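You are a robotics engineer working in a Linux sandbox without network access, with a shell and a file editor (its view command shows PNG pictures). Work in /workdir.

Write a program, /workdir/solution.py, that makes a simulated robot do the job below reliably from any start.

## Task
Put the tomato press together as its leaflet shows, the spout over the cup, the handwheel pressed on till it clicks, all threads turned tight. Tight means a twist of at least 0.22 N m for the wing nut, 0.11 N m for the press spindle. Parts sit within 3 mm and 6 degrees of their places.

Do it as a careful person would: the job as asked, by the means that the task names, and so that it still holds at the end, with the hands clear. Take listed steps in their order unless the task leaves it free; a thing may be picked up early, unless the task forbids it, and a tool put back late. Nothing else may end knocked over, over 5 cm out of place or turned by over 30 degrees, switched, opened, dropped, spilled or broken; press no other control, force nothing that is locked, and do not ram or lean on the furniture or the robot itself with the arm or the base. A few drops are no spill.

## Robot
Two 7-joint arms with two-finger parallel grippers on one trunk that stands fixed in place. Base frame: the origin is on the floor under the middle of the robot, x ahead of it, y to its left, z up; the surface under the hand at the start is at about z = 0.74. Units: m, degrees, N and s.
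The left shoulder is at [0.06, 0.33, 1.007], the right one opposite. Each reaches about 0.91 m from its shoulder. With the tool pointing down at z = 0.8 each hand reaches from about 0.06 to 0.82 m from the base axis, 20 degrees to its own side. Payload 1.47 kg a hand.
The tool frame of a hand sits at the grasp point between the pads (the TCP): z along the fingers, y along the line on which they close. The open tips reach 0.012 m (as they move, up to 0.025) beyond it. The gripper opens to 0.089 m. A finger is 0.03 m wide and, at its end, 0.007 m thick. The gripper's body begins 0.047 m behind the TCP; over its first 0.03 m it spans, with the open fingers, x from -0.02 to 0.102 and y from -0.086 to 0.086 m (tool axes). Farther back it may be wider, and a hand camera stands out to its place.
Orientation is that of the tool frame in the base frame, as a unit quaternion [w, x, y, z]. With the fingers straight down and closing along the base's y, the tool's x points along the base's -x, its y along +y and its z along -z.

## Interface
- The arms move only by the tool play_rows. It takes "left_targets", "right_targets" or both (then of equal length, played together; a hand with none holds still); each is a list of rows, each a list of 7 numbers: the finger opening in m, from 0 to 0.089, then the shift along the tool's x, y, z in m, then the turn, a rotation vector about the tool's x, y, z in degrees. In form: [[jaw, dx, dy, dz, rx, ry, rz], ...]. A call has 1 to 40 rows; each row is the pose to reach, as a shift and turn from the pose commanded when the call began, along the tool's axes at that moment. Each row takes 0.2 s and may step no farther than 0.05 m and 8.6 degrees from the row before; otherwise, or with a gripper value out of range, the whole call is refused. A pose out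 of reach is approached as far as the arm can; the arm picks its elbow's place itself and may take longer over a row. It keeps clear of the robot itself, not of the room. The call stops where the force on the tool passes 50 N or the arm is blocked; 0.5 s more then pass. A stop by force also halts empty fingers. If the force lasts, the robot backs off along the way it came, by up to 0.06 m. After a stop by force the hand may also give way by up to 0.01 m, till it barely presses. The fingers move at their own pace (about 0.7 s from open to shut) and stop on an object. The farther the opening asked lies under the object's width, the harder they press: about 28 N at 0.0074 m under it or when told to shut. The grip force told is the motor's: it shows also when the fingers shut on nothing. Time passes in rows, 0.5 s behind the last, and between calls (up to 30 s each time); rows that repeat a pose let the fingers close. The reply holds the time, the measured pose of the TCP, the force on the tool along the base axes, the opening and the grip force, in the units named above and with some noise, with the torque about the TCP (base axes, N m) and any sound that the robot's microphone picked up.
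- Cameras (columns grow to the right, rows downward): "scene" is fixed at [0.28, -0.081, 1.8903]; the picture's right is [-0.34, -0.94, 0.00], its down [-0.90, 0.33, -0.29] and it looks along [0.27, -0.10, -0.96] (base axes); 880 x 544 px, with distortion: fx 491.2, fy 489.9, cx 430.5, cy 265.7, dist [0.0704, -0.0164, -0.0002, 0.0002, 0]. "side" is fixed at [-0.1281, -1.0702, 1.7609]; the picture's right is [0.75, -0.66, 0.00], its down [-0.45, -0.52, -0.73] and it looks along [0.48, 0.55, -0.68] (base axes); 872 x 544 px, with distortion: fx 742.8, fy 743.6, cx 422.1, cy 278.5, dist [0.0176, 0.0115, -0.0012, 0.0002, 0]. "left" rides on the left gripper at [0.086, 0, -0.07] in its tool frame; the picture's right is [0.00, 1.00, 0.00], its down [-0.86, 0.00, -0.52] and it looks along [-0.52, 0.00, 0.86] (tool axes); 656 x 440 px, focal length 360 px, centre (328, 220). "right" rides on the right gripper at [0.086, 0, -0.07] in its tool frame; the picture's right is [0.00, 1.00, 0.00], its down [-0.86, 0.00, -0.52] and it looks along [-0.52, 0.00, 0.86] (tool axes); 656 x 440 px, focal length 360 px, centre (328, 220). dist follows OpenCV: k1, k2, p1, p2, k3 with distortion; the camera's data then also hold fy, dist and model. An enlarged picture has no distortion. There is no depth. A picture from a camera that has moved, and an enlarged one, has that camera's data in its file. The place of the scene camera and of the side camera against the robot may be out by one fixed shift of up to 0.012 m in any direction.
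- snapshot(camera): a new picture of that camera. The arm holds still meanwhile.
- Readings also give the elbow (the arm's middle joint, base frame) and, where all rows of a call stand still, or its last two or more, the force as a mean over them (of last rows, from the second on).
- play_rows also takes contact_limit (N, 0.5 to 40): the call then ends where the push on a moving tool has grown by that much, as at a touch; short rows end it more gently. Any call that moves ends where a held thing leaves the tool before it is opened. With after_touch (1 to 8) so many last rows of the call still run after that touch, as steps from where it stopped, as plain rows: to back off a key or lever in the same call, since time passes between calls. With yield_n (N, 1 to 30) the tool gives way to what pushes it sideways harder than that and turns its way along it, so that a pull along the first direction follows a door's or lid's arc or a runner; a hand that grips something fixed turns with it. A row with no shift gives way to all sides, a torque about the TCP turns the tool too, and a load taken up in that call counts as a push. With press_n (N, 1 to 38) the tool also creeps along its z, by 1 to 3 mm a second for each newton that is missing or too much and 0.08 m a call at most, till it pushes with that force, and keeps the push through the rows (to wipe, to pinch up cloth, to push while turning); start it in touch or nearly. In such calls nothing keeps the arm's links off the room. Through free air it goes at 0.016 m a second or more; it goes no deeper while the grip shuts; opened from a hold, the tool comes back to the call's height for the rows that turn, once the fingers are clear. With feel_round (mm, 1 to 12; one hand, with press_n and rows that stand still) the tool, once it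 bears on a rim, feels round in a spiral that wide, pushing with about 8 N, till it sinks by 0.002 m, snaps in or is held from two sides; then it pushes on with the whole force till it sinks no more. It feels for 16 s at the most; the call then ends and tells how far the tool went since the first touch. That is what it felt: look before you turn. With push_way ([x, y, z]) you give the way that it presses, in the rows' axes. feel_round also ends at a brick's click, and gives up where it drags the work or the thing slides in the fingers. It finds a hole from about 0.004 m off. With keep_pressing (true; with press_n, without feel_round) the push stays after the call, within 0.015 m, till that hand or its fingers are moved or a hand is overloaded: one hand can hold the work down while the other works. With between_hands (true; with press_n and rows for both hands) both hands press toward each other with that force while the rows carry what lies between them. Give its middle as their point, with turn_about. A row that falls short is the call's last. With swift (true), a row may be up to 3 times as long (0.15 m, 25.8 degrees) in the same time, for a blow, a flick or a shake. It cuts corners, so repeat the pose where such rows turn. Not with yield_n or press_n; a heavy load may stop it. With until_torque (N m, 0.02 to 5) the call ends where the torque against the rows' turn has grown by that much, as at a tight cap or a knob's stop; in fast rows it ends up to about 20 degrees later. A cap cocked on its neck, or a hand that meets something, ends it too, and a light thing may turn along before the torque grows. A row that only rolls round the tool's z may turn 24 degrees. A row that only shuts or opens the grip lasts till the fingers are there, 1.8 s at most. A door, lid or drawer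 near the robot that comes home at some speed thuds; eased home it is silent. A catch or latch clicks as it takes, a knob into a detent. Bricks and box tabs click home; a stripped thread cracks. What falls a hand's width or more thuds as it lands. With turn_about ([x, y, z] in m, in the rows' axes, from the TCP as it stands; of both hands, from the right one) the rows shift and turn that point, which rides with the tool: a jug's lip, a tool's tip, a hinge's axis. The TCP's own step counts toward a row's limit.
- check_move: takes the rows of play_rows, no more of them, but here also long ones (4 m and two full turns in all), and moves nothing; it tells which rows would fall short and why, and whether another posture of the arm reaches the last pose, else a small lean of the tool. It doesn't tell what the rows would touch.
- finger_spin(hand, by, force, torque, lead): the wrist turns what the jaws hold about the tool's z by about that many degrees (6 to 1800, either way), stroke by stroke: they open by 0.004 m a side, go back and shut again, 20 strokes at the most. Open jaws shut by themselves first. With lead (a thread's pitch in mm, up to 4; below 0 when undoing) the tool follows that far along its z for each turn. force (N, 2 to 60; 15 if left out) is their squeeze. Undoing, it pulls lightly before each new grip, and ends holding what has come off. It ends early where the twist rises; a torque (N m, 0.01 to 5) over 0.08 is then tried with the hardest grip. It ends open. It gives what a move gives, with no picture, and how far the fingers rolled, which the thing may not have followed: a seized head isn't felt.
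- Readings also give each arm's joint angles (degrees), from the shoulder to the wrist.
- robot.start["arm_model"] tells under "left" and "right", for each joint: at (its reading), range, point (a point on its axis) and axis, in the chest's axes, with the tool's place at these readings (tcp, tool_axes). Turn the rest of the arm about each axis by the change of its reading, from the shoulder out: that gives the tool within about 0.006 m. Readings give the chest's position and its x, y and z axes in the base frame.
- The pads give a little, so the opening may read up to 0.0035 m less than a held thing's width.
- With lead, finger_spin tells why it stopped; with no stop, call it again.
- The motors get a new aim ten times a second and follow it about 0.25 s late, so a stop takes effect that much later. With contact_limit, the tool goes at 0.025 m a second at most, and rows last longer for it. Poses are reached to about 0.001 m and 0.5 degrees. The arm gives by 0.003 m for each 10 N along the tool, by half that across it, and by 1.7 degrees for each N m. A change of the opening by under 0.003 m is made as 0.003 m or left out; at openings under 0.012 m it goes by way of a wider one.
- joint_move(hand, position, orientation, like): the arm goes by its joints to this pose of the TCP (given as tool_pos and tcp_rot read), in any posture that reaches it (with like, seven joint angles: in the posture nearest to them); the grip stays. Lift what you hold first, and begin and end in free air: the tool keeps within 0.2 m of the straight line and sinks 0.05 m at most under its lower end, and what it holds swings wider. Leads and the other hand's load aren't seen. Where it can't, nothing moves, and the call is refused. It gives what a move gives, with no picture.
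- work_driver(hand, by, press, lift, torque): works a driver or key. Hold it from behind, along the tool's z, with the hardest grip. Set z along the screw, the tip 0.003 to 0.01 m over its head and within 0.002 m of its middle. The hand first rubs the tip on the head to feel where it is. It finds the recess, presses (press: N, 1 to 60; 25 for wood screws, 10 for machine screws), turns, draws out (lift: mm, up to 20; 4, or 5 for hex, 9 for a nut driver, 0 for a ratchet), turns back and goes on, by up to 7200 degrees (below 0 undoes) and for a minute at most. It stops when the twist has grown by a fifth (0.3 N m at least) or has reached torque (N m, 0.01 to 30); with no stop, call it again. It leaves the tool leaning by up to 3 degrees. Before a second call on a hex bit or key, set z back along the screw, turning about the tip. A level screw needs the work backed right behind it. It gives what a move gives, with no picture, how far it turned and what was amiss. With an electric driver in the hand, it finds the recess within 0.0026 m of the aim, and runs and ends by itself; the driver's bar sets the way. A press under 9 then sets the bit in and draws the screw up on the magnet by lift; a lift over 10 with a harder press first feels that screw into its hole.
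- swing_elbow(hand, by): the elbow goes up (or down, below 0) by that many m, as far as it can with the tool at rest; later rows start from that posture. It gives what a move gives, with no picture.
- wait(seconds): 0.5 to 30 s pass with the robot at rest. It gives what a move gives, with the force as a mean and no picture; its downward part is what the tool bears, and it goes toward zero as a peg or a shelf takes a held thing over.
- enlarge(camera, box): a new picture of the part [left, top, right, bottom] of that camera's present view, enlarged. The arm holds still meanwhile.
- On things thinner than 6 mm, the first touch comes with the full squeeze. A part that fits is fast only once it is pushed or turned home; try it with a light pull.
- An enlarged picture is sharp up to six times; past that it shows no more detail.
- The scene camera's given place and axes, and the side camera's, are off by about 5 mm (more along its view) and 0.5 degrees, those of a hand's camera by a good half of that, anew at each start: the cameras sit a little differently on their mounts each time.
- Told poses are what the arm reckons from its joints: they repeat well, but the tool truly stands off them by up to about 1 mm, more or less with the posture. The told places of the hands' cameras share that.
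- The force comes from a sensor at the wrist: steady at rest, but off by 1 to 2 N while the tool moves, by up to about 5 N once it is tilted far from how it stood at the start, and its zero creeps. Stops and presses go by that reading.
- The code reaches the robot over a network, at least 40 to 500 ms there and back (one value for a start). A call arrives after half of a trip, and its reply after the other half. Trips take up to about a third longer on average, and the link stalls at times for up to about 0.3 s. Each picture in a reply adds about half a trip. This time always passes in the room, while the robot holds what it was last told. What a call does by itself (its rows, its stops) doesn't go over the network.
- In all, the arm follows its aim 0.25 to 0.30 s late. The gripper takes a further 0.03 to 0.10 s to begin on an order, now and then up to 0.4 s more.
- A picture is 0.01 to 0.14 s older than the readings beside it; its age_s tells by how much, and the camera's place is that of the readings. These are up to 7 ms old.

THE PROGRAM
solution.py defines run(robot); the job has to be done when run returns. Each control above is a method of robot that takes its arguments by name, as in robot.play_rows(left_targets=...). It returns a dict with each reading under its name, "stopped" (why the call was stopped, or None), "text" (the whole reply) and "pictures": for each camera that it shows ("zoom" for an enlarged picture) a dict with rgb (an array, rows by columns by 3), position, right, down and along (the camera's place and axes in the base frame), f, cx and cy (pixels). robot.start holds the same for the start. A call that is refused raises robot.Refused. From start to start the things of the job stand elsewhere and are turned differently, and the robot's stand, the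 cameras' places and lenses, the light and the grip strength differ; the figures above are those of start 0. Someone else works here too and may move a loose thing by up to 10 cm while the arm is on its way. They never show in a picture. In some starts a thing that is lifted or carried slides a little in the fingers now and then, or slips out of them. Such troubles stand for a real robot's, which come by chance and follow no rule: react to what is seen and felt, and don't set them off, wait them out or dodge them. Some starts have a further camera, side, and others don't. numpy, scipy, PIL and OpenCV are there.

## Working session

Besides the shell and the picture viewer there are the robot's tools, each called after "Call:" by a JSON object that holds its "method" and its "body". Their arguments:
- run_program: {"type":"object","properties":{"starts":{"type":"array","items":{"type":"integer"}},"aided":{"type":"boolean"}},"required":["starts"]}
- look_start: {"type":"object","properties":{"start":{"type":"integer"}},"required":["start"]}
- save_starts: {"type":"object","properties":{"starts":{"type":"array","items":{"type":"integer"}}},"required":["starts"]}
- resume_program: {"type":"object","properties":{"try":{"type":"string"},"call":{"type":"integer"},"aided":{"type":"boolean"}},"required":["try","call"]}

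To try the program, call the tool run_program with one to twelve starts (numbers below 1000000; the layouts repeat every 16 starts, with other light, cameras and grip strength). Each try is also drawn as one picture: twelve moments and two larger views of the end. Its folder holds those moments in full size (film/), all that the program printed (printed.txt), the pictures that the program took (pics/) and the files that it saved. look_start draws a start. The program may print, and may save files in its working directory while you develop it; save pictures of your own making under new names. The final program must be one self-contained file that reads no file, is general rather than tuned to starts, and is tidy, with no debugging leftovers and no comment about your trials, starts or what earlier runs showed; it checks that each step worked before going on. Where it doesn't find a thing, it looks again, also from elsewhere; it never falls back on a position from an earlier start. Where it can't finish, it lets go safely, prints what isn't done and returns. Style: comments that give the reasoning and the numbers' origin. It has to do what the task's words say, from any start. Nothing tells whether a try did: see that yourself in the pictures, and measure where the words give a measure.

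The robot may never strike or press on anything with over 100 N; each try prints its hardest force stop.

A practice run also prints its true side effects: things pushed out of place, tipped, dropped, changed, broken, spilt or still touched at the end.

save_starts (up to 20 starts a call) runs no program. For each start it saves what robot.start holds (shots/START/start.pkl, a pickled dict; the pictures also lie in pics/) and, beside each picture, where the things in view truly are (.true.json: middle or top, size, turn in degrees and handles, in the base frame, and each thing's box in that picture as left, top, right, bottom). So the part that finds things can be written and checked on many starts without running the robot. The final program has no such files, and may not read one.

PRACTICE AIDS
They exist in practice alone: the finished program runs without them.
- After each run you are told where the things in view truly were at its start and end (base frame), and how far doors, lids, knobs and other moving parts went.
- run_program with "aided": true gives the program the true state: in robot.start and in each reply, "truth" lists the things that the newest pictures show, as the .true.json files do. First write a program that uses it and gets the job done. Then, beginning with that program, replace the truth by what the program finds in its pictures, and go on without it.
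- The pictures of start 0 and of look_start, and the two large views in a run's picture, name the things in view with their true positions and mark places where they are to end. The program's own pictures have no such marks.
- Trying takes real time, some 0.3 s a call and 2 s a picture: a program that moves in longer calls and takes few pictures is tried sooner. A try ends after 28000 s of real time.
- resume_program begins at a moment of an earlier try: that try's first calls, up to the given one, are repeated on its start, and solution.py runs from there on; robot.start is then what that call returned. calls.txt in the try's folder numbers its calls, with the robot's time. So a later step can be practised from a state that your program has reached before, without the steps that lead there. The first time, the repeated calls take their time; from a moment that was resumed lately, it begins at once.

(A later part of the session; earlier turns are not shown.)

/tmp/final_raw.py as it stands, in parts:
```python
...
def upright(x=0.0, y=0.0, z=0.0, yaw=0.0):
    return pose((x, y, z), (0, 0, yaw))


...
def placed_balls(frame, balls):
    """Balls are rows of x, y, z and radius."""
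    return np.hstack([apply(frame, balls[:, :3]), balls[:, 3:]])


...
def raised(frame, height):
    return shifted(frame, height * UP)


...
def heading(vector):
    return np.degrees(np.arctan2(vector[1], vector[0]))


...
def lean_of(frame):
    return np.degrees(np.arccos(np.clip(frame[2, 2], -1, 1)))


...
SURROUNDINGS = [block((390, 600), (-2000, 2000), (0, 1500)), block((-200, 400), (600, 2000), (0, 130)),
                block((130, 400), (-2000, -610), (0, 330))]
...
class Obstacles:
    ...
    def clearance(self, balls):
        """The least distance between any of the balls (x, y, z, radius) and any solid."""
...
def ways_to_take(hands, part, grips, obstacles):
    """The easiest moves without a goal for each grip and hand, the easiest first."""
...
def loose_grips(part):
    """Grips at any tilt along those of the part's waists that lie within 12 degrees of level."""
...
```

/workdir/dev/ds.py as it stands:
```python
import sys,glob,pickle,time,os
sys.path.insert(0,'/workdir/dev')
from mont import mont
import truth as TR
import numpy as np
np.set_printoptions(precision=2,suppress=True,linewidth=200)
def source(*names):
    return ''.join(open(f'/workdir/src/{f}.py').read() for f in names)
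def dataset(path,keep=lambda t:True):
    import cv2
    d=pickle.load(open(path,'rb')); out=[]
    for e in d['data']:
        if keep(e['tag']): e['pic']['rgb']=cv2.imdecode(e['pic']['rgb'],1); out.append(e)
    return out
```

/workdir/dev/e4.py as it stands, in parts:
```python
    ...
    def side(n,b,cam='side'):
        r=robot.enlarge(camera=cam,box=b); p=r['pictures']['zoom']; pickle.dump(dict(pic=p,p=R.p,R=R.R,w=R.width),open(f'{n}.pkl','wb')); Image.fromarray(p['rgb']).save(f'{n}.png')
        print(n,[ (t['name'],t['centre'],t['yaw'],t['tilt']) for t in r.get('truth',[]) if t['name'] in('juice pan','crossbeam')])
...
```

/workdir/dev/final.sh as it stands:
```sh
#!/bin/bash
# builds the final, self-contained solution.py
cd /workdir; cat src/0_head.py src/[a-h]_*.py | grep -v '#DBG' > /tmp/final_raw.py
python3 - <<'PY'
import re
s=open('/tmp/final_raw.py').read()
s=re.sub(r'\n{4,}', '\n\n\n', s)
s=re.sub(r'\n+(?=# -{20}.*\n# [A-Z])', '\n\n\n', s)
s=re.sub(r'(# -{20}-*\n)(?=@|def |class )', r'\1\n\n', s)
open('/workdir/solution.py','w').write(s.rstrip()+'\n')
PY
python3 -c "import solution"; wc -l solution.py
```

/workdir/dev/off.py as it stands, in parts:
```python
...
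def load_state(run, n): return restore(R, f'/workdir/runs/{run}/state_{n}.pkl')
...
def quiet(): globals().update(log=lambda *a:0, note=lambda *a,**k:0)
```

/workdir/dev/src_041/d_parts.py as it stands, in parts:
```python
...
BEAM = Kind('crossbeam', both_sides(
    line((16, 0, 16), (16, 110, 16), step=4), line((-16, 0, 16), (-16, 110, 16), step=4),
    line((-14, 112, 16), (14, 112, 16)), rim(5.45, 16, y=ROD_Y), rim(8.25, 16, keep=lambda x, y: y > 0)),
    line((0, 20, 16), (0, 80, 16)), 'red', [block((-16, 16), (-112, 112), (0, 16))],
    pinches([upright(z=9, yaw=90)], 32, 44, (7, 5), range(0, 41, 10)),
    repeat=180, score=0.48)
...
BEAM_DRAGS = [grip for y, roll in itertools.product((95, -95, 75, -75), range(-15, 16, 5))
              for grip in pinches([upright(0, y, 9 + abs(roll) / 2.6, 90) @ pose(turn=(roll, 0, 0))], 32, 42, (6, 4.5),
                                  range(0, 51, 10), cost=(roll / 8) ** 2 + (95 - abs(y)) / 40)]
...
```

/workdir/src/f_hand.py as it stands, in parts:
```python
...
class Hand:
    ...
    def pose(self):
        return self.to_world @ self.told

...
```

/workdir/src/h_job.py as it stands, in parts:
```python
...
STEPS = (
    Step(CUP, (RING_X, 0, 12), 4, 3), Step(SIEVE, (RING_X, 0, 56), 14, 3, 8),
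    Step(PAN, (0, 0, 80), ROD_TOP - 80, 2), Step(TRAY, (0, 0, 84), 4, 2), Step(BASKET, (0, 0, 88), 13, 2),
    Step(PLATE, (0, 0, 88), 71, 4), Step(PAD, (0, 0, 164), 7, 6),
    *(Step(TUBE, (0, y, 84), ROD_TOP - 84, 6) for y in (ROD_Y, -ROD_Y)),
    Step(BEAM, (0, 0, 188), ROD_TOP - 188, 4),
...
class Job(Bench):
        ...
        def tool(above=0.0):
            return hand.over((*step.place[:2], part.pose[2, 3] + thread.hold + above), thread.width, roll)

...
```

```bash
cd /workdir; cat dev/off.py; cat dev/t6.py; ls tries 2>/dev/null | tail -15; ls | head -30
```

```text
"""Offline access to a run's pictures as Views."""
import sys; sys.path.insert(0,'/workdir/dev')
from ds import *
import json, resource
exec(source('a_math','b_arm','c_vision','d_parts','e_plan','f_hand','g_find','h_job'))
RESUME=None; LAST=99
exec(open('/workdir/dev/harness.py').read())
shot=lambda *a:0
class R:
    start=pickle.load(open('/workdir/shots/0/start.pkl','rb')); Refused=RuntimeError
def load_state(run, n): return restore(R, f'/workdir/runs/{run}/state_{n}.pkl')
def pic(run, n):
    f=sorted(glob.glob(f'/workdir/runs/{run}/pics/{n:03d}_*.png'))[0]
    p=json.load(open(f[:-3]+'json')); p['rgb']=cv2.imread(f)[...,::-1].copy(); return p
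def view_of(run, n, hand, opening=89.):
    p=pic(run,n)
    ax=np.array([p['right'],p['down'],p['along']]).T
    hand.told=pose(from_metres(p['position']),Rotation.from_matrix(ax).as_matrix())@inv(CAMERA_MOUNT); hand.opening=opening
    return View(p,hand)
def mem(tag): print(tag,'peak MB',resource.getrusage(resource.RUSAGE_SELF).ru_maxrss//1024,'cpu %.0f'%time.process_time(),flush=True)
def pic_numbers(run):
    """call number -> picture file number"""
    calls=[int(l.split()[0]) for l in open(f'/workdir/runs/{run}/calls.txt') if l.split()[-1] in('enlarge','snapshot')]
    nums=sorted(int(os.path.basename(f).split('_')[0]) for f in glob.glob(f'/workdir/runs/{run}/pics/*.png'))
    nums=[n for n in nums if n]
    return dict(zip(calls[len(calls)-len(nums):],nums))
def survey_views(run, job):
    m=pic_numbers(run); c=sorted(m); quart=[x for x in c if x<95 and (x+1 in m or x-1 in m)]
    return [view_of(run,m[x],job.hands[i>=16]) for i,x in enumerate(quart[:32])]
def notes(run):
    out=[]
    with open(f'/workdir/runs/{run}/notes.pkl','rb') as f:
        while True:
            try: out.append(pickle.load(f))
            except EOFError: return out
class FakeHand: pass
def noted_view(run, n, m):
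    h=FakeHand(); h.__dict__.update({k:n[k] for k in('side','told','opening','to_world','mount_error','table_colour')})
    return View(pic(run,m[n['call']]),h)
def held_cases(runs):
    for run in runs:
        m=pic_numbers(run); up=0; v=None
        for n in notes(run):
            if n['tag']=='view': v=n
            if n['tag']=='meddle': up=n['up']
            if n['tag']=='held': yield run,n,up,(lambda v=v,m=m,run=run: noted_view(run,v,m))
RUNS24=[f'024_start{s}' for s in (49,50,52,53,54,57,58,60,61,63)]
def overlay(view, edges, frames, label='', gamma=0.7):
    im=(255*(view.rgb[...,::-1]/255.)**gamma).astype(np.uint8).copy()
    for frame,col in zip(frames,((0,255,0),(0,0,255),(255,255,0))):
        for x,y in view.project(view.edge_points(edges,frame)[0]): cv2.circle(im,(int(round(x)),int(round(y))),1,col,-1)
    cv2.putText(im,label,(4,16),0,0.55,(255,255,0),1); return im
def grid(ims,cols,w=500):
    ims=[cv2.resize(i,(w,int(w*0.67)),interpolation=cv2.INTER_AREA) for i in ims]; ims+=[0*ims[0]]*(-len(ims)%cols)
    cv2.imwrite('/workdir/pics/m.png',np.vstack([np.hstack(ims[i:i+cols]) for i in range(0,len(ims),cols)]))
def quiet(): globals().update(log=lambda *a:0, note=lambda *a,**k:0)
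import sys; sys.path.insert(0,'/workdir/dev')
from ds import *
exec(source('a_math','b_arm','c_vision','d_parts','e_plan','f_hand','g_find','h_job'))
log=lambda *a:0
K={'juice cup':CUP,'seed sieve':SIEVE,'juice pan':PAN,'drain tray':TRAY,'press basket':BASKET,'pressing plate':PLATE,'thrust pad':PAD,'spacer tube':TUBE,'crossbeam':BEAM,'washer':WASHER,'wing nut':NUT,'press spindle':SPINDLE,'handwheel':WHEEL}
class R: start=pickle.load(open('/workdir/shots/0/start.pkl','rb'))
def world(l):
    B=TR.BASE[l]-([8,0] if l in(12,14) else 0); hs=[Hand(R,'left'),Hand(R,'right')]
    for h in hs: h.to_world=upright(*-B)
    P=[Part(BASE,np.eye(4)),Part(LEAFLET,upright(*{0:(164,87,0,1),1:(164,115,0,3.7),2:(165,96),3:(169,76),4:(169,167),5:(179,155,0,1),6:(182,91),7:(173,129),8:(177,102,0,1),9:(171,102,0,-2),10:(165,108,0,-4.7),11:(171,100),12:(172,90),13:(172,100),14:(173,109),15:(176,72,0,-1)}.get(l,(175,115))))]
    for n,c,y,t in TR.layout(l):
        k=K[n]; x,yy=c[:2]-B; F=upright(x,yy)@k.usual
        if k is PAN: F=upright(x,yy,0,y+90)@upright(12.5)
        if k is BEAM: F=upright(x,yy,0,y+90)
        if k is NUT: F=upright(x,yy,0,y)
        if k is SPINDLE: F=upright(x,yy,0,y-90)@k.usual
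        if k is PAD and t: F=upright(x,yy,0,-113)@k.lying(38)
        P.append(Part(k,F))
        if k is WASHER: ry=y+90
    m=np.mean([p.pose[:3,3] for p in P if p.kind is WASHER],0); P.append(Part(RACK,upright(m[0],m[1],0,ry)@upright(54.5)))
    return hs,P
def d(m):
    t=m.start@m.grip.tool; return '%s%.1f/t%d'%(m.hand.side[0],m.cost,180-lean_of(t))
for l in map(int,sys.argv[2:] if __name__=="__main__" else []):
    hs,P=world(l); t=time.time(); o=f'{l}:'
    for s in STEPS:
        k=s.kind; g=upright(*s.place); e=s.entry-s.drop+10
        p=[p for p in P if p.kind is k and not p.mounted][0]; oth=[q for q in P if q is not p]; t1=time.time()
        if sys.argv[1]=='all' or k.name[:4] in sys.argv[1]:
            gs=[raised(g,s.drop)@upright(yaw=a) for a in (range(0,180,15) if k is NUT else [0])]
            o+=' '+k.name[:4]+':'
            for _ in range(3):
                m=plan_next(hs,p,gs,e,oth); o+=d(m) if m else 'NONE'
                if not m or not m.aside: break
                o+=('[y%d %s]'%(m.grip.tool[1,3],m.drag) if m.drag else '')+'>'; p.pose=m.goal
        p.pose=g; p.mounted=True
        if time.time()-t1>4: o+='(%ds)'%(time.time()-t1)
    print(o,flush=True)
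dev
pics
runs
shots
solution.py
src
start0
tab.py
tab.txt
```

```bash
cd /workdir; dev/final.sh; cd dev; cat > t143.py <<'EOF'
from off import *; quiet()
job, st = load_state('043_start143','t638')
for p in job.parts:
    print(p.kind.name, np.round(p.pose[:3,3]), round(heading(p.pose[:3,0])), p.mounted)
part=[p for p in job.parts if p.kind is BEAM][0]
others=[p for p in job.parts if p is not part]
s=[s for s in STEPS if s.kind is BEAM][0]; print(s)
g=[raised(upright(*s.place),s.drop)]; e=s.entry-s.drop+10
obs=Obstacles(others,SURROUNDINGS)
def d(m):
    t=m.start@m.grip.tool; return '%s%.1f/t%d y%d'%(m.hand.side[0],m.cost,180-lean_of(t),m.grip.tool[1,3])
print('final takes',[d(m) for m in ways_to_take(job.hands,part,[x for x in BEAM.grips if x.final],obs)])
print('all takes',[d(m) for m in ways_to_take(job.hands,part,BEAM.grips+loose_grips(part),obs)])
print('drag takes',[d(m) for m in ways_to_take(job.hands,part,BEAM_DRAGS,obs)])
for f in (plan_move,plan_drag,plan_stopover):
    t=time.time(); m=f(job.hands,part,g,e,others); print(f.__name__, m and d(m), time.time()-t)
for o in others:
    print(o.kind.name, round(Obstacles([o]).clearance(placed_balls(part.pose,BEAM.outline)),1), end='; ')
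EOF
python3 t143.py; grep -n -i -E 'beam' ../src/d_parts.py
```

```text
1951 solution.py
base [0. 0. 0.] 0 True
leaflet [176.  72.   0.] -1 True
rack [ -63. -367.    0.] -5 True
pan [ 1. -1. 80.] 0 True
tray [ 1. -1. 84.] -30 True
basket [ 0. -0. 88.] 30 True
handwheel [ 231. -283.    0.] 0 False
plate [ 0. -1. 88.] 15 True
crossbeam [ 106. -150.   -0.] 6 False
cup [-106.    0.   12.] 30 True
sieve [-106.    1.   56.] 45 True
tube [ -1. -94.  84.] 15 True
tube [ 1. 95. 84.] 30 True
washer [-120. -388.   31.] 0 False
washer [-116. -334.   31.] 0 False
pad [  0.   0. 164.] 45 True
spindle [  55. -512.    7.] 141 False
wing nut [  61. -267.    0.] 169 False
wing nut [ 246. -176.   -0.] 7 False
Step(kind=Kind(name='crossbeam', edges=array([[16.  ,  0.  , 16.  , ...,  0.  ,  0.  ,  0.  ],
       [16.  ,  4.23, 16.  , ...,  0.  ,  0.  ,  0.  ],
       [16.  ,  8.46, 16.  , ...,  0.  ,  0.  ,  0.  ],
       ...,
       [-7.14, -4.13, 16.  , ..., -0.5 ,  0.  , -0.  ],
       [-7.97, -2.14, 16.  , ..., -0.26,  0.  , -0.  ],
       [-8.25, -0.  , 16.  , ..., -0.  ,  0.  , -0.  ]], shape=(202, 13)), face=array([[ 0.  , 20.  , 16.  ,  0.  ,  1.  ,  0.  ,  0.  ,  0.  ,  0.  ,  0.  ,  0.  ,  0.  ,  0.  ],
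       [ 0.  , 22.61, 16.  ,  0.  ,  1.  ,  0.  ,  0.  ,  0.  ,  0.  ,  0.  ,  0.  ,  0.  ,  0.  ],
       [ 0.  , 25.22, 16.  ,  0.  ,  1.  ,  0.  ,  0.  ,  0.  ,  0.  ,  0.  ,  0.  ,  0.  ,  0.  ],
       [ 0.  , 27.83, 16.  ,  0.  ,  1.  ,  0.  ,  0.  ,  0.  ,  0.  ,  0.  ,  0.  ,  0.  ,  0.  ],
       [ 0.  , 30.43, 16.  ,  0.  ,  1.  ,  0.  ,  0.  ,  0.  ,  0.  ,  0.  ,  0.  ,  0.  ,  0.  ],
       [ 0.  , 33.04, 16.  ,  0.  ,  1.  ,  0.  ,  0.  ,  0.  ,  0.  ,  0.  ,  0.  ,  0.  ,  0.  ],
       [ 0.  , 35.65, 16.  ,  0.  ,  1.  ,  0.  ,  0.  ,  0.  ,  0.  ,  0.  ,  0.  ,  0.  ,  0.  ],
       [ 0.  , 38.26, 16.  ,  0.  ,  1.  ,  0.  ,  0.  ,  0.  ,  0.  ,  0.  ,  0.  ,  0.  ,  0.  ],
       [ 0.  , 40.87, 16.  ,  0.  ,  1.  ,  0.  ,  0.  ,  0.  ,  0.  ,  0.  ,  0.  ,  0.  ,  0.  ],
       [ 0.  , 43.48, 16.  ,  0.  ,  1.  ,  0.  ,  0.  ,  0.  ,  0.  ,  0.  ,  0.  ,  0.  ,  0.  ],
       [ 0.  , 46.09, 16.  ,  0.  ,  1.  ,  0.  ,  0.  ,  0.  ,  0.  ,  0.  ,  0.  ,  0.  ,  0.  ],
       [ 0.  , 48.7 , 16.  ,  0.  ,  1.  ,  0.  ,  0.  ,  0.  ,  0.  ,  0.  ,  0.  ,  0.  ,  0.  ],
       [ 0.  , 51.3 , 16.  ,  0.  ,  1.  ,  0.  ,  0.  ,  0.  ,  0.  ,  0.  ,  0.  ,  0.  ,  0.  ],
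       [ 0.  , 53.91, 16.  ,  0.  ,  1.  ,  0.  ,  0.  ,  0.  ,  0.  ,  0.  ,  0.  ,  0.  ,  0.  ],
       [ 0.  , 56.52, 16.  ,  0.  ,  1.  ,  0.  ,  0.  ,  0.  ,  0.  ,  0.  ,  0.  ,  0.  ,  0.  ],
       [ 0.  , 59.13, 16.  ,  0.  ,  1.  ,  0.  ,  0.  ,  0.  ,  0.  ,  0.  ,  0.  ,  0.  ,  0.  ],
       [ 0.  , 61.74, 16.  ,  0.  ,  1.  ,  0.  ,  0.  ,  0.  ,  0.  ,  0.  ,  0.  ,  0.  ,  0.  ],
       [ 0.  , 64.35, 16.  ,  0.  ,  1.  ,  0.  ,  0.  ,  0.  ,  0.  ,  0.  ,  0.  ,  0.  ,  0.  ],
       [ 0.  , 66.96, 16.  ,  0.  ,  1.  ,  0.  ,  0.  ,  0.  ,  0.  ,  0.  ,  0.  ,  0.  ,  0.  ],
       [ 0.  , 69.57, 16.  ,  0.  ,  1.  ,  0.  ,  0.  ,  0.  ,  0.  ,  0.  ,  0.  ,  0.  ,  0.  ],
       [ 0.  , 72.17, 16.  ,  0.  ,  1.  ,  0.  ,  0.  ,  0.  ,  0.  ,  0.  ,  0.  ,  0.  ,  0.  ],
       [ 0.  , 74.78, 16.  ,  0.  ,  1.  ,  0.  ,  0.  ,  0.  ,  0.  ,  0.  ,  0.  ,  0.  ,  0.  ],
       [ 0.  , 77.39, 16.  ,  0.  ,  1.  ,  0.  ,  0.  ,  0.  ,  0.  ,  0.  ,  0.  ,  0.  ,  0.  ],
       [ 0.  , 80.  , 16.  ,  0.  ,  1.  ,  0.  ,  0.  ,  0.  ,  0.  ,  0.  ,  0.  ,  0.  ,  0.  ]]), paint='red', solids=[(array([[1., 0., 0., 0.],
       [0., 1., 0., 0.],
       [0., 0., 1., 8.],
       [0., 0., 0., 1.]]), array([ 16., 112.,   8.]), 0.0, -1000.0)], grips=[Grip(tool=array([[ 0.  ,  1.  ,  0.  , -0.  ],
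       [ 1.  , -0.  , -0.  ,  0.  ],
       [ 0.  ,  0.  , -1.  , 26.51],
       [ 0.  ,  0.  ,  0.  ,  1.  ]]), width=32, gap=44, cost=0.0, final=True, skims=False), Grip(tool=array([[ 0.  ,  1.  ,  0.  , -0.  ],
       [ 1.  , -0.  , -0.  ,  0.  ],
       [ 0.  ,  0.  , -1.  , 28.51],
       [ 0.  ,  0.  ,  0.  ,  1.  ]]), width=32, gap=44, cost=0.5, final=True, skims=False), Grip(tool=array([[ 0.  ,  1.  ,  0.  , -0.  ],
       [ 0.98, -0.  ,  0.17, -3.04],
       [ 0.17,  0.  , -0.98, 26.25],
       [ 0.  ,  0.  ,  0.  ,  1.  ]]), width=32, gap=44, cost=0.2, final=True, skims=False), Grip(tool=array([[ 0.  ,  1.  ,  0.  , -0.  ],
       [ 0.98, -0.  ,  0.17,  2.87],
       [ 0.17,  0.  , -0.98, 27.29],
       [ 0.  ,  0.  ,  0.  ,  1.  ]]), width=32, gap=44, cost=0.5, final=True, skims=False), Grip(tool=array([[ 0.  ,  1.  ,  0.  , -0.  ],
       [ 0.98, -0.  ,  0.17,  7.79],
       [ 0.17,  0.  , -0.98, 28.16],
       [ 0.  ,  0.  ,  0.  ,  1.  ]]), width=32, gap=44, cost=0.75, final=True, skims=False), Grip(tool=array([[ 0.  ,  1.  ,  0.  , -0.  ],
       [ 0.98, -0.  ,  0.17, -3.39],
       [ 0.17,  0.  , -0.98, 28.22],
       [ 0.  ,  0.  ,  0.  ,  1.  ]]), width=32, gap=44, cost=0.7, final=True, skims=False), Grip(tool=array([[ 0.  ,  1.  ,  0.  , -0.  ],
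       [ 0.98, -0.  ,  0.17,  2.52],
       [ 0.17,  0.  , -0.98, 29.26],
       [ 0.  ,  0.  ,  0.  ,  1.  ]]), width=32, gap=44, cost=1.0, final=True, skims=False), Grip(tool=array([[ 0.  ,  1.  ,  0.  , -0.  ],
       [ 0.98, -0.  ,  0.17,  7.44],
       [ 0.17,  0.  , -0.98, 30.13],
       [ 0.  ,  0.  ,  0.  ,  1.  ]]), width=32, gap=44, cost=1.25, final=True, skims=False), Grip(tool=array([[ 0.  ,  1.  ,  0.  , -0.  ],
       [ 0.94, -0.  ,  0.34, -5.99],
       [ 0.34,  0.  , -0.94, 25.46],
       [ 0.  ,  0.  ,  0.  ,  1.  ]]), width=32, gap=44, cost=0.4, final=True, skims=False), Grip(tool=array([[ 0.  ,  1.  ,  0.  , -0.  ],
       [ 0.94, -0.  ,  0.34, -0.35],
       [ 0.34,  0.  , -0.94, 27.51],
       [ 0.  ,  0.  ,  0.  ,  1.  ]]), width=32, gap=44, cost=0.7, final=True, skims=False), Grip(tool=array([[ 0.  ,  1.  ,  0.  , -0.  ],
       [ 0.94, -0.  ,  0.34,  4.35],
       [ 0.34,  0.  , -0.94, 29.22],
       [ 0.  ,  0.  ,  0.  ,  1.  ]]), width=32, gap=44, cost=0.9500000000000001, final=True, skims=False), Grip(tool=array([[ 0.  ,  1.  ,  0.  , -0.  ],
       [ 0.94, -0.  ,  0.34, -6.67],
       [ 0.34,  0.  , -0.94, 27.34],
       [ 0.  ,  0.  ,  0.  ,  1.  ]]), width=32, gap=44, cost=0.9, final=True, skims=False), Grip(tool=array([[ 0.  ,  1.  ,  0.  , -0.  ],
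       [ 0.94, -0.  ,  0.34, -1.04],
       [ 0.34,  0.  , -0.94, 29.39],
       [ 0.  ,  0.  ,  0.  ,  1.  ]]), width=32, gap=44, cost=1.2, final=True, skims=False), Grip(tool=array([[ 0.  ,  1.  ,  0.  , -0.  ],
       [ 0.94, -0.  ,  0.34,  3.66],
       [ 0.34,  0.  , -0.94, 31.1 ],
       [ 0.  ,  0.  ,  0.  ,  1.  ]]), width=32, gap=44, cost=1.4500000000000002, final=True, skims=False), Grip(tool=array([[ 0.  ,  1.  ,  0.  , -0.  ],
       [ 0.87, -0.  ,  0.5 , -8.76],
       [ 0.5 ,  0.  , -0.87, 24.17],
       [ 0.  ,  0.  ,  0.  ,  1.  ]]), width=32, gap=44, cost=0.6, final=True, skims=False), Grip(tool=array([[ 0.  ,  1.  ,  0.  , -0.  ],
       [ 0.87, -0.  ,  0.5 , -3.56],
       [ 0.5 ,  0.  , -0.87, 27.17],
       [ 0.  ,  0.  ,  0.  ,  1.  ]]), width=32, gap=44, cost=0.8999999999999999, final=True, skims=False), Grip(tool=array([[ 0.  ,  1.  ,  0.  , -0.  ],
       [ 0.87, -0.  ,  0.5 ,  0.77],
       [ 0.5 ,  0.  , -0.87, 29.67],
       [ 0.  ,  0.  ,  0.  ,  1.  ]]), width=32, gap=44, cost=1.15, final=True, skims=False), Grip(tool=array([[ 0.  ,  1.  ,  0.  , -0.  ],
       [ 0.87, -0.  ,  0.5 , -9.76],
       [ 0.5 ,  0.  , -0.87, 25.9 ],
       [ 0.  ,  0.  ,  0.  ,  1.  ]]), width=32, gap=44, cost=1.1, final=True, skims=False), Grip(tool=array([[ 0.  ,  1.  ,  0.  , -0.  ],
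       [ 0.87, -0.  ,  0.5 , -4.56],
       [ 0.5 ,  0.  , -0.87, 28.9 ],
       [ 0.  ,  0.  ,  0.  ,  1.  ]]), width=32, gap=44, cost=1.4, final=True, skims=False), Grip(tool=array([[ 0.  ,  1.  ,  0.  , -0.  ],
       [ 0.87, -0.  ,  0.5 , -0.23],
       [ 0.5 ,  0.  , -0.87, 31.4 ],
       [ 0.  ,  0.  ,  0.  ,  1.  ]]), width=32, gap=44, cost=1.65, final=True, skims=False), Grip(tool=array([[  0.  ,   1.  ,   0.  ,  -0.  ],
       [  0.77,  -0.  ,   0.64, -11.26],
       [  0.64,   0.  ,  -0.77,  22.42],
       [  0.  ,   0.  ,   0.  ,   1.  ]]), width=32, gap=44, cost=0.8, final=True, skims=False), Grip(tool=array([[ 0.  ,  1.  ,  0.  , -0.  ],
       [ 0.77, -0.  ,  0.64, -6.66],
       [ 0.64,  0.  , -0.77, 26.27],
       [ 0.  ,  0.  ,  0.  ,  1.  ]]), width=32, gap=44, cost=1.1, final=True, skims=False), Grip(tool=array([[ 0.  ,  1.  ,  0.  , -0.  ],
       [ 0.77, -0.  ,  0.64, -2.83],
       [ 0.64,  0.  , -0.77, 29.49],
       [ 0.  ,  0.  ,  0.  ,  1.  ]]), width=32, gap=44, cost=1.35, final=True, skims=False), Grip(tool=array([[  0.  ,   1.  ,   0.  ,  -0.  ],
       [  0.77,  -0.  ,   0.64, -12.54],
       [  0.64,   0.  ,  -0.77,  23.95],
       [  0.  ,   0.  ,   0.  ,   1.  ]]), width=32, gap=44, cost=1.3, final=True, skims=False), Grip(tool=array([[ 0.  ,  1.  ,  0.  , -0.  ],
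       [ 0.77, -0.  ,  0.64, -7.95],
       [ 0.64,  0.  , -0.77, 27.8 ],
       [ 0.  ,  0.  ,  0.  ,  1.  ]]), width=32, gap=44, cost=1.6, final=True, skims=False), Grip(tool=array([[ 0.  ,  1.  ,  0.  , -0.  ],
       [ 0.77, -0.  ,  0.64, -4.12],
       [ 0.64,  0.  , -0.77, 31.02],
       [ 0.  ,  0.  ,  0.  ,  1.  ]]), width=32, gap=44, cost=1.85, final=True, skims=False)], waists=(), repeat=180, score=0.48, share=0.4, count=1, shelf=0.0, rests=(0,), falls=(), sides=()), place=(0, 0, 188), entry=25.69999999999999, push=4, drop=0, thread=None)
final takes []
all takes []
drag takes ['r0.6/t4 y95', 'r0.7/t4 y-95', 'r1.1/t4 y75', 'r1.1/t4 y95', 'r1.1/t4 y-75', 'r1.1/t11 y97', 'r1.2/t4 y-95', 'r1.3/t11 y-92', 'r1.3/t11 y91', 'r1.6/t11 y-87', 'r1.6/t11 y-98', 'r1.6/t4 y75', 'r1.6/t4 y-75', 'r1.6/t11 y97', 'r1.7/t11 y77', 'r1.8/t11 y-72', 'r1.8/t11 y102', 'r1.8/t9 y95', 'r1.8/t11 y-92', 'r1.9/t11 y71', 'r1.9/t9 y-95', 'r1.9/t11 y82', 'r2.0/t11 y-78', 'r2.0/t11 y-67', 'r2.0/t20 y93', 'r2.0/t20 y99', 'r2.1/t11 y-87', 'r2.2/t11 y77', 'r2.3/t11 y-72', 'r2.3/t20 y79', 'r2.3/t11 y102', 'r2.3/t20 y79', 'r2.3/t9 y95', 'r2.3/t20 y-90', 'r2.3/t9 y75', 'r2.3/t9 y-75', 'r2.4/t9 y-95', 'r2.4/t11 y82', 'r2.4/t20 y99', 'r2.5/t20 y93', 'r2.5/t20 y98', 'r2.5/t11 y-67', 'r2.5/t20 y73', 'r2.5/t20 y73', 'r2.6/t14 y91', 'r2.6/t20 y-70', 'r2.6/t20 y-96', 'r2.6/t14 y-98', 'r2.7/t14 y-87', 'r2.8/t20 y78', 'r2.8/t30 y75', 'r2.8/t20 y78', 'r2.8/t20 y-91', 'r2.8/t9 y75', 'r2.8/t9 y-75', 'r2.9/t20 y98', 'r2.9/t20 y-76', 'r2.9/t14 y97', 'r2.9/t14 y-92', 'r2.9/t30 y95', 'r2.9/t20 y73', 'r3.0/t14 y102', 'r3.0/t22 y-90', 'r3.1/t14 y71', 'r3.1/t20 y-71', 'r3.1/t14 y-78', 'r3.1/t14 y82', 'r3.2/t14 y-67', 'r3.2/t14 y-87', 'r3.2/t30 y75', 'r3.2/t22 y93', 'r3.3/t30 y74', 'r3.3/t22 y99', 'r3.3/t22 y-96', 'r3.4/t14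 y77', 'r3.4/t30 y94', 'r3.4/t14 y-72', 'r3.5/t40 y71', 'r3.5/t22 y79', 'r3.5/t14 y102', 'r3.5/t22 y-70', 'r3.5/t22 y-91', 'r3.6/t14 y82', 'r3.7/t14 y-67', 'r3.7/t31 y-94', 'r3.7/t30 y74', 'r3.7/t22 y98', 'r3.7/t22 y73', 'r3.8/t22 y-76', 'r3.8/t15 y95', 'r3.9/t15 y-95', 'r4.0/t40 y70', 'r4.0/t31 y75', 'r4.0/t22 y78', 'r4.0/t22 y-71', 'r4.0/t31 y-74', 'r4.2/t31 y-95', 'r4.2/t11 y77', 'r4.3/t15 y95', 'r4.3/t15 y75', 'r4.4/t15 y-75', 'r4.4/t31 y95', 'r4.4/t15 y-95', 'r4.5/t22 y73', 'r4.5/t31 y74', 'r4.5/t50 y67', 'r4.5/t31 y-75', 'r4.6/t41 y71', 'r4.6/t17 y91', 'r4.7/t17 y-87', 'r4.7/t17 y-98', 'r4.8/t15 y75', 'r4.9/t31 y94', 'r4.9/t15 y-75', 'r4.9/t17 y-92', 'r5.0/t17 y97', 'r5.0/t22 y79', 'r5.0/t17 y102', 'r5.0/t50 y66', 'r5.1/t24 y-90', 'r5.1/t41 y70', 'r5.1/t17 y71', 'r5.1/t17 y-78', 'r5.1/t17 y82', 'r5.2/t17 y-67', 'r5.2/t17 y-87', 'r5.3/t41 y-78', 'r5.3/t50 y67', 'r5.3/t24 y99', 'r5.4/t17 y77', 'r5.4/t17 y-72', 'r5.5/t22 y78', 'r5.5/t24 y79', 'r5.5/t17 y102', 'r5.5/t33 y-94', 'r5.6/t24 y-70', 'r5.6/t24 y-91', 'r5.6/t17 y82', 'r5.7/t17 y-67', 'r5.8/t41 y-79', 'r5.8/t50 y66', 'r5.8/t24 y98', 'r6.0/t50 y86', 'r6.0/t24 y78', 'r6.0/t33 y-74', 'r6.0/t33 y-95', 'r6.1/t24 y-71', 'r6.4/t42 y-98', 'r6.5/t33 y-75', 'r6.6/t42 y71', 'r6.6/t42 y-78', 'r6.9/t42 y-99', 'r7.1/t42 y70', 'r7.1/t42 y-79', 'r7.3/t51 y67', 'r7.3/t33 y75', 'r7.7/t33 y74', 'r7.8/t51 y66']
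plan_move None 0.008122920989990234
plan_drag None 4.894714593887329
plan_stopover None 0.008289575576782227
base 23.1; leaflet 42.0; rack 86.9; pan 65.3; tray 74.9; basket 81.0; handwheel 55.7; plate 83.1; cup 163.3; sieve 169.9; tube 101.8; tube 162.3; washer 241.9; washer 216.1; pad 170.6; spindle 217.4; wing nut 20.6; wing nut 99.6; 5:ROD_Y, ROD_TOP, PEDESTAL_TOP, BEAM_TOP, RING_X, WHEEL_TOP = 94.0, 213.7, 80.0, 204.0, -106.0, 28.2
213:BEAM = Kind('crossbeam', both_sides(
219:# Grips near the beam's ends cannot lift its 0.39 kg but will do to slide it. They may also lean across it for reach.
220:BEAM_DRAGS = [grip for y, roll in itertools.product((95, -95, 75, -75), range(-15, 16, 5))
247:LOOSE_KINDS = (PAN, TRAY, BASKET, WHEEL, PLATE, BEAM, CUP, SIEVE, TUBE, WASHER, PAD, SPINDLE, NUT)
```

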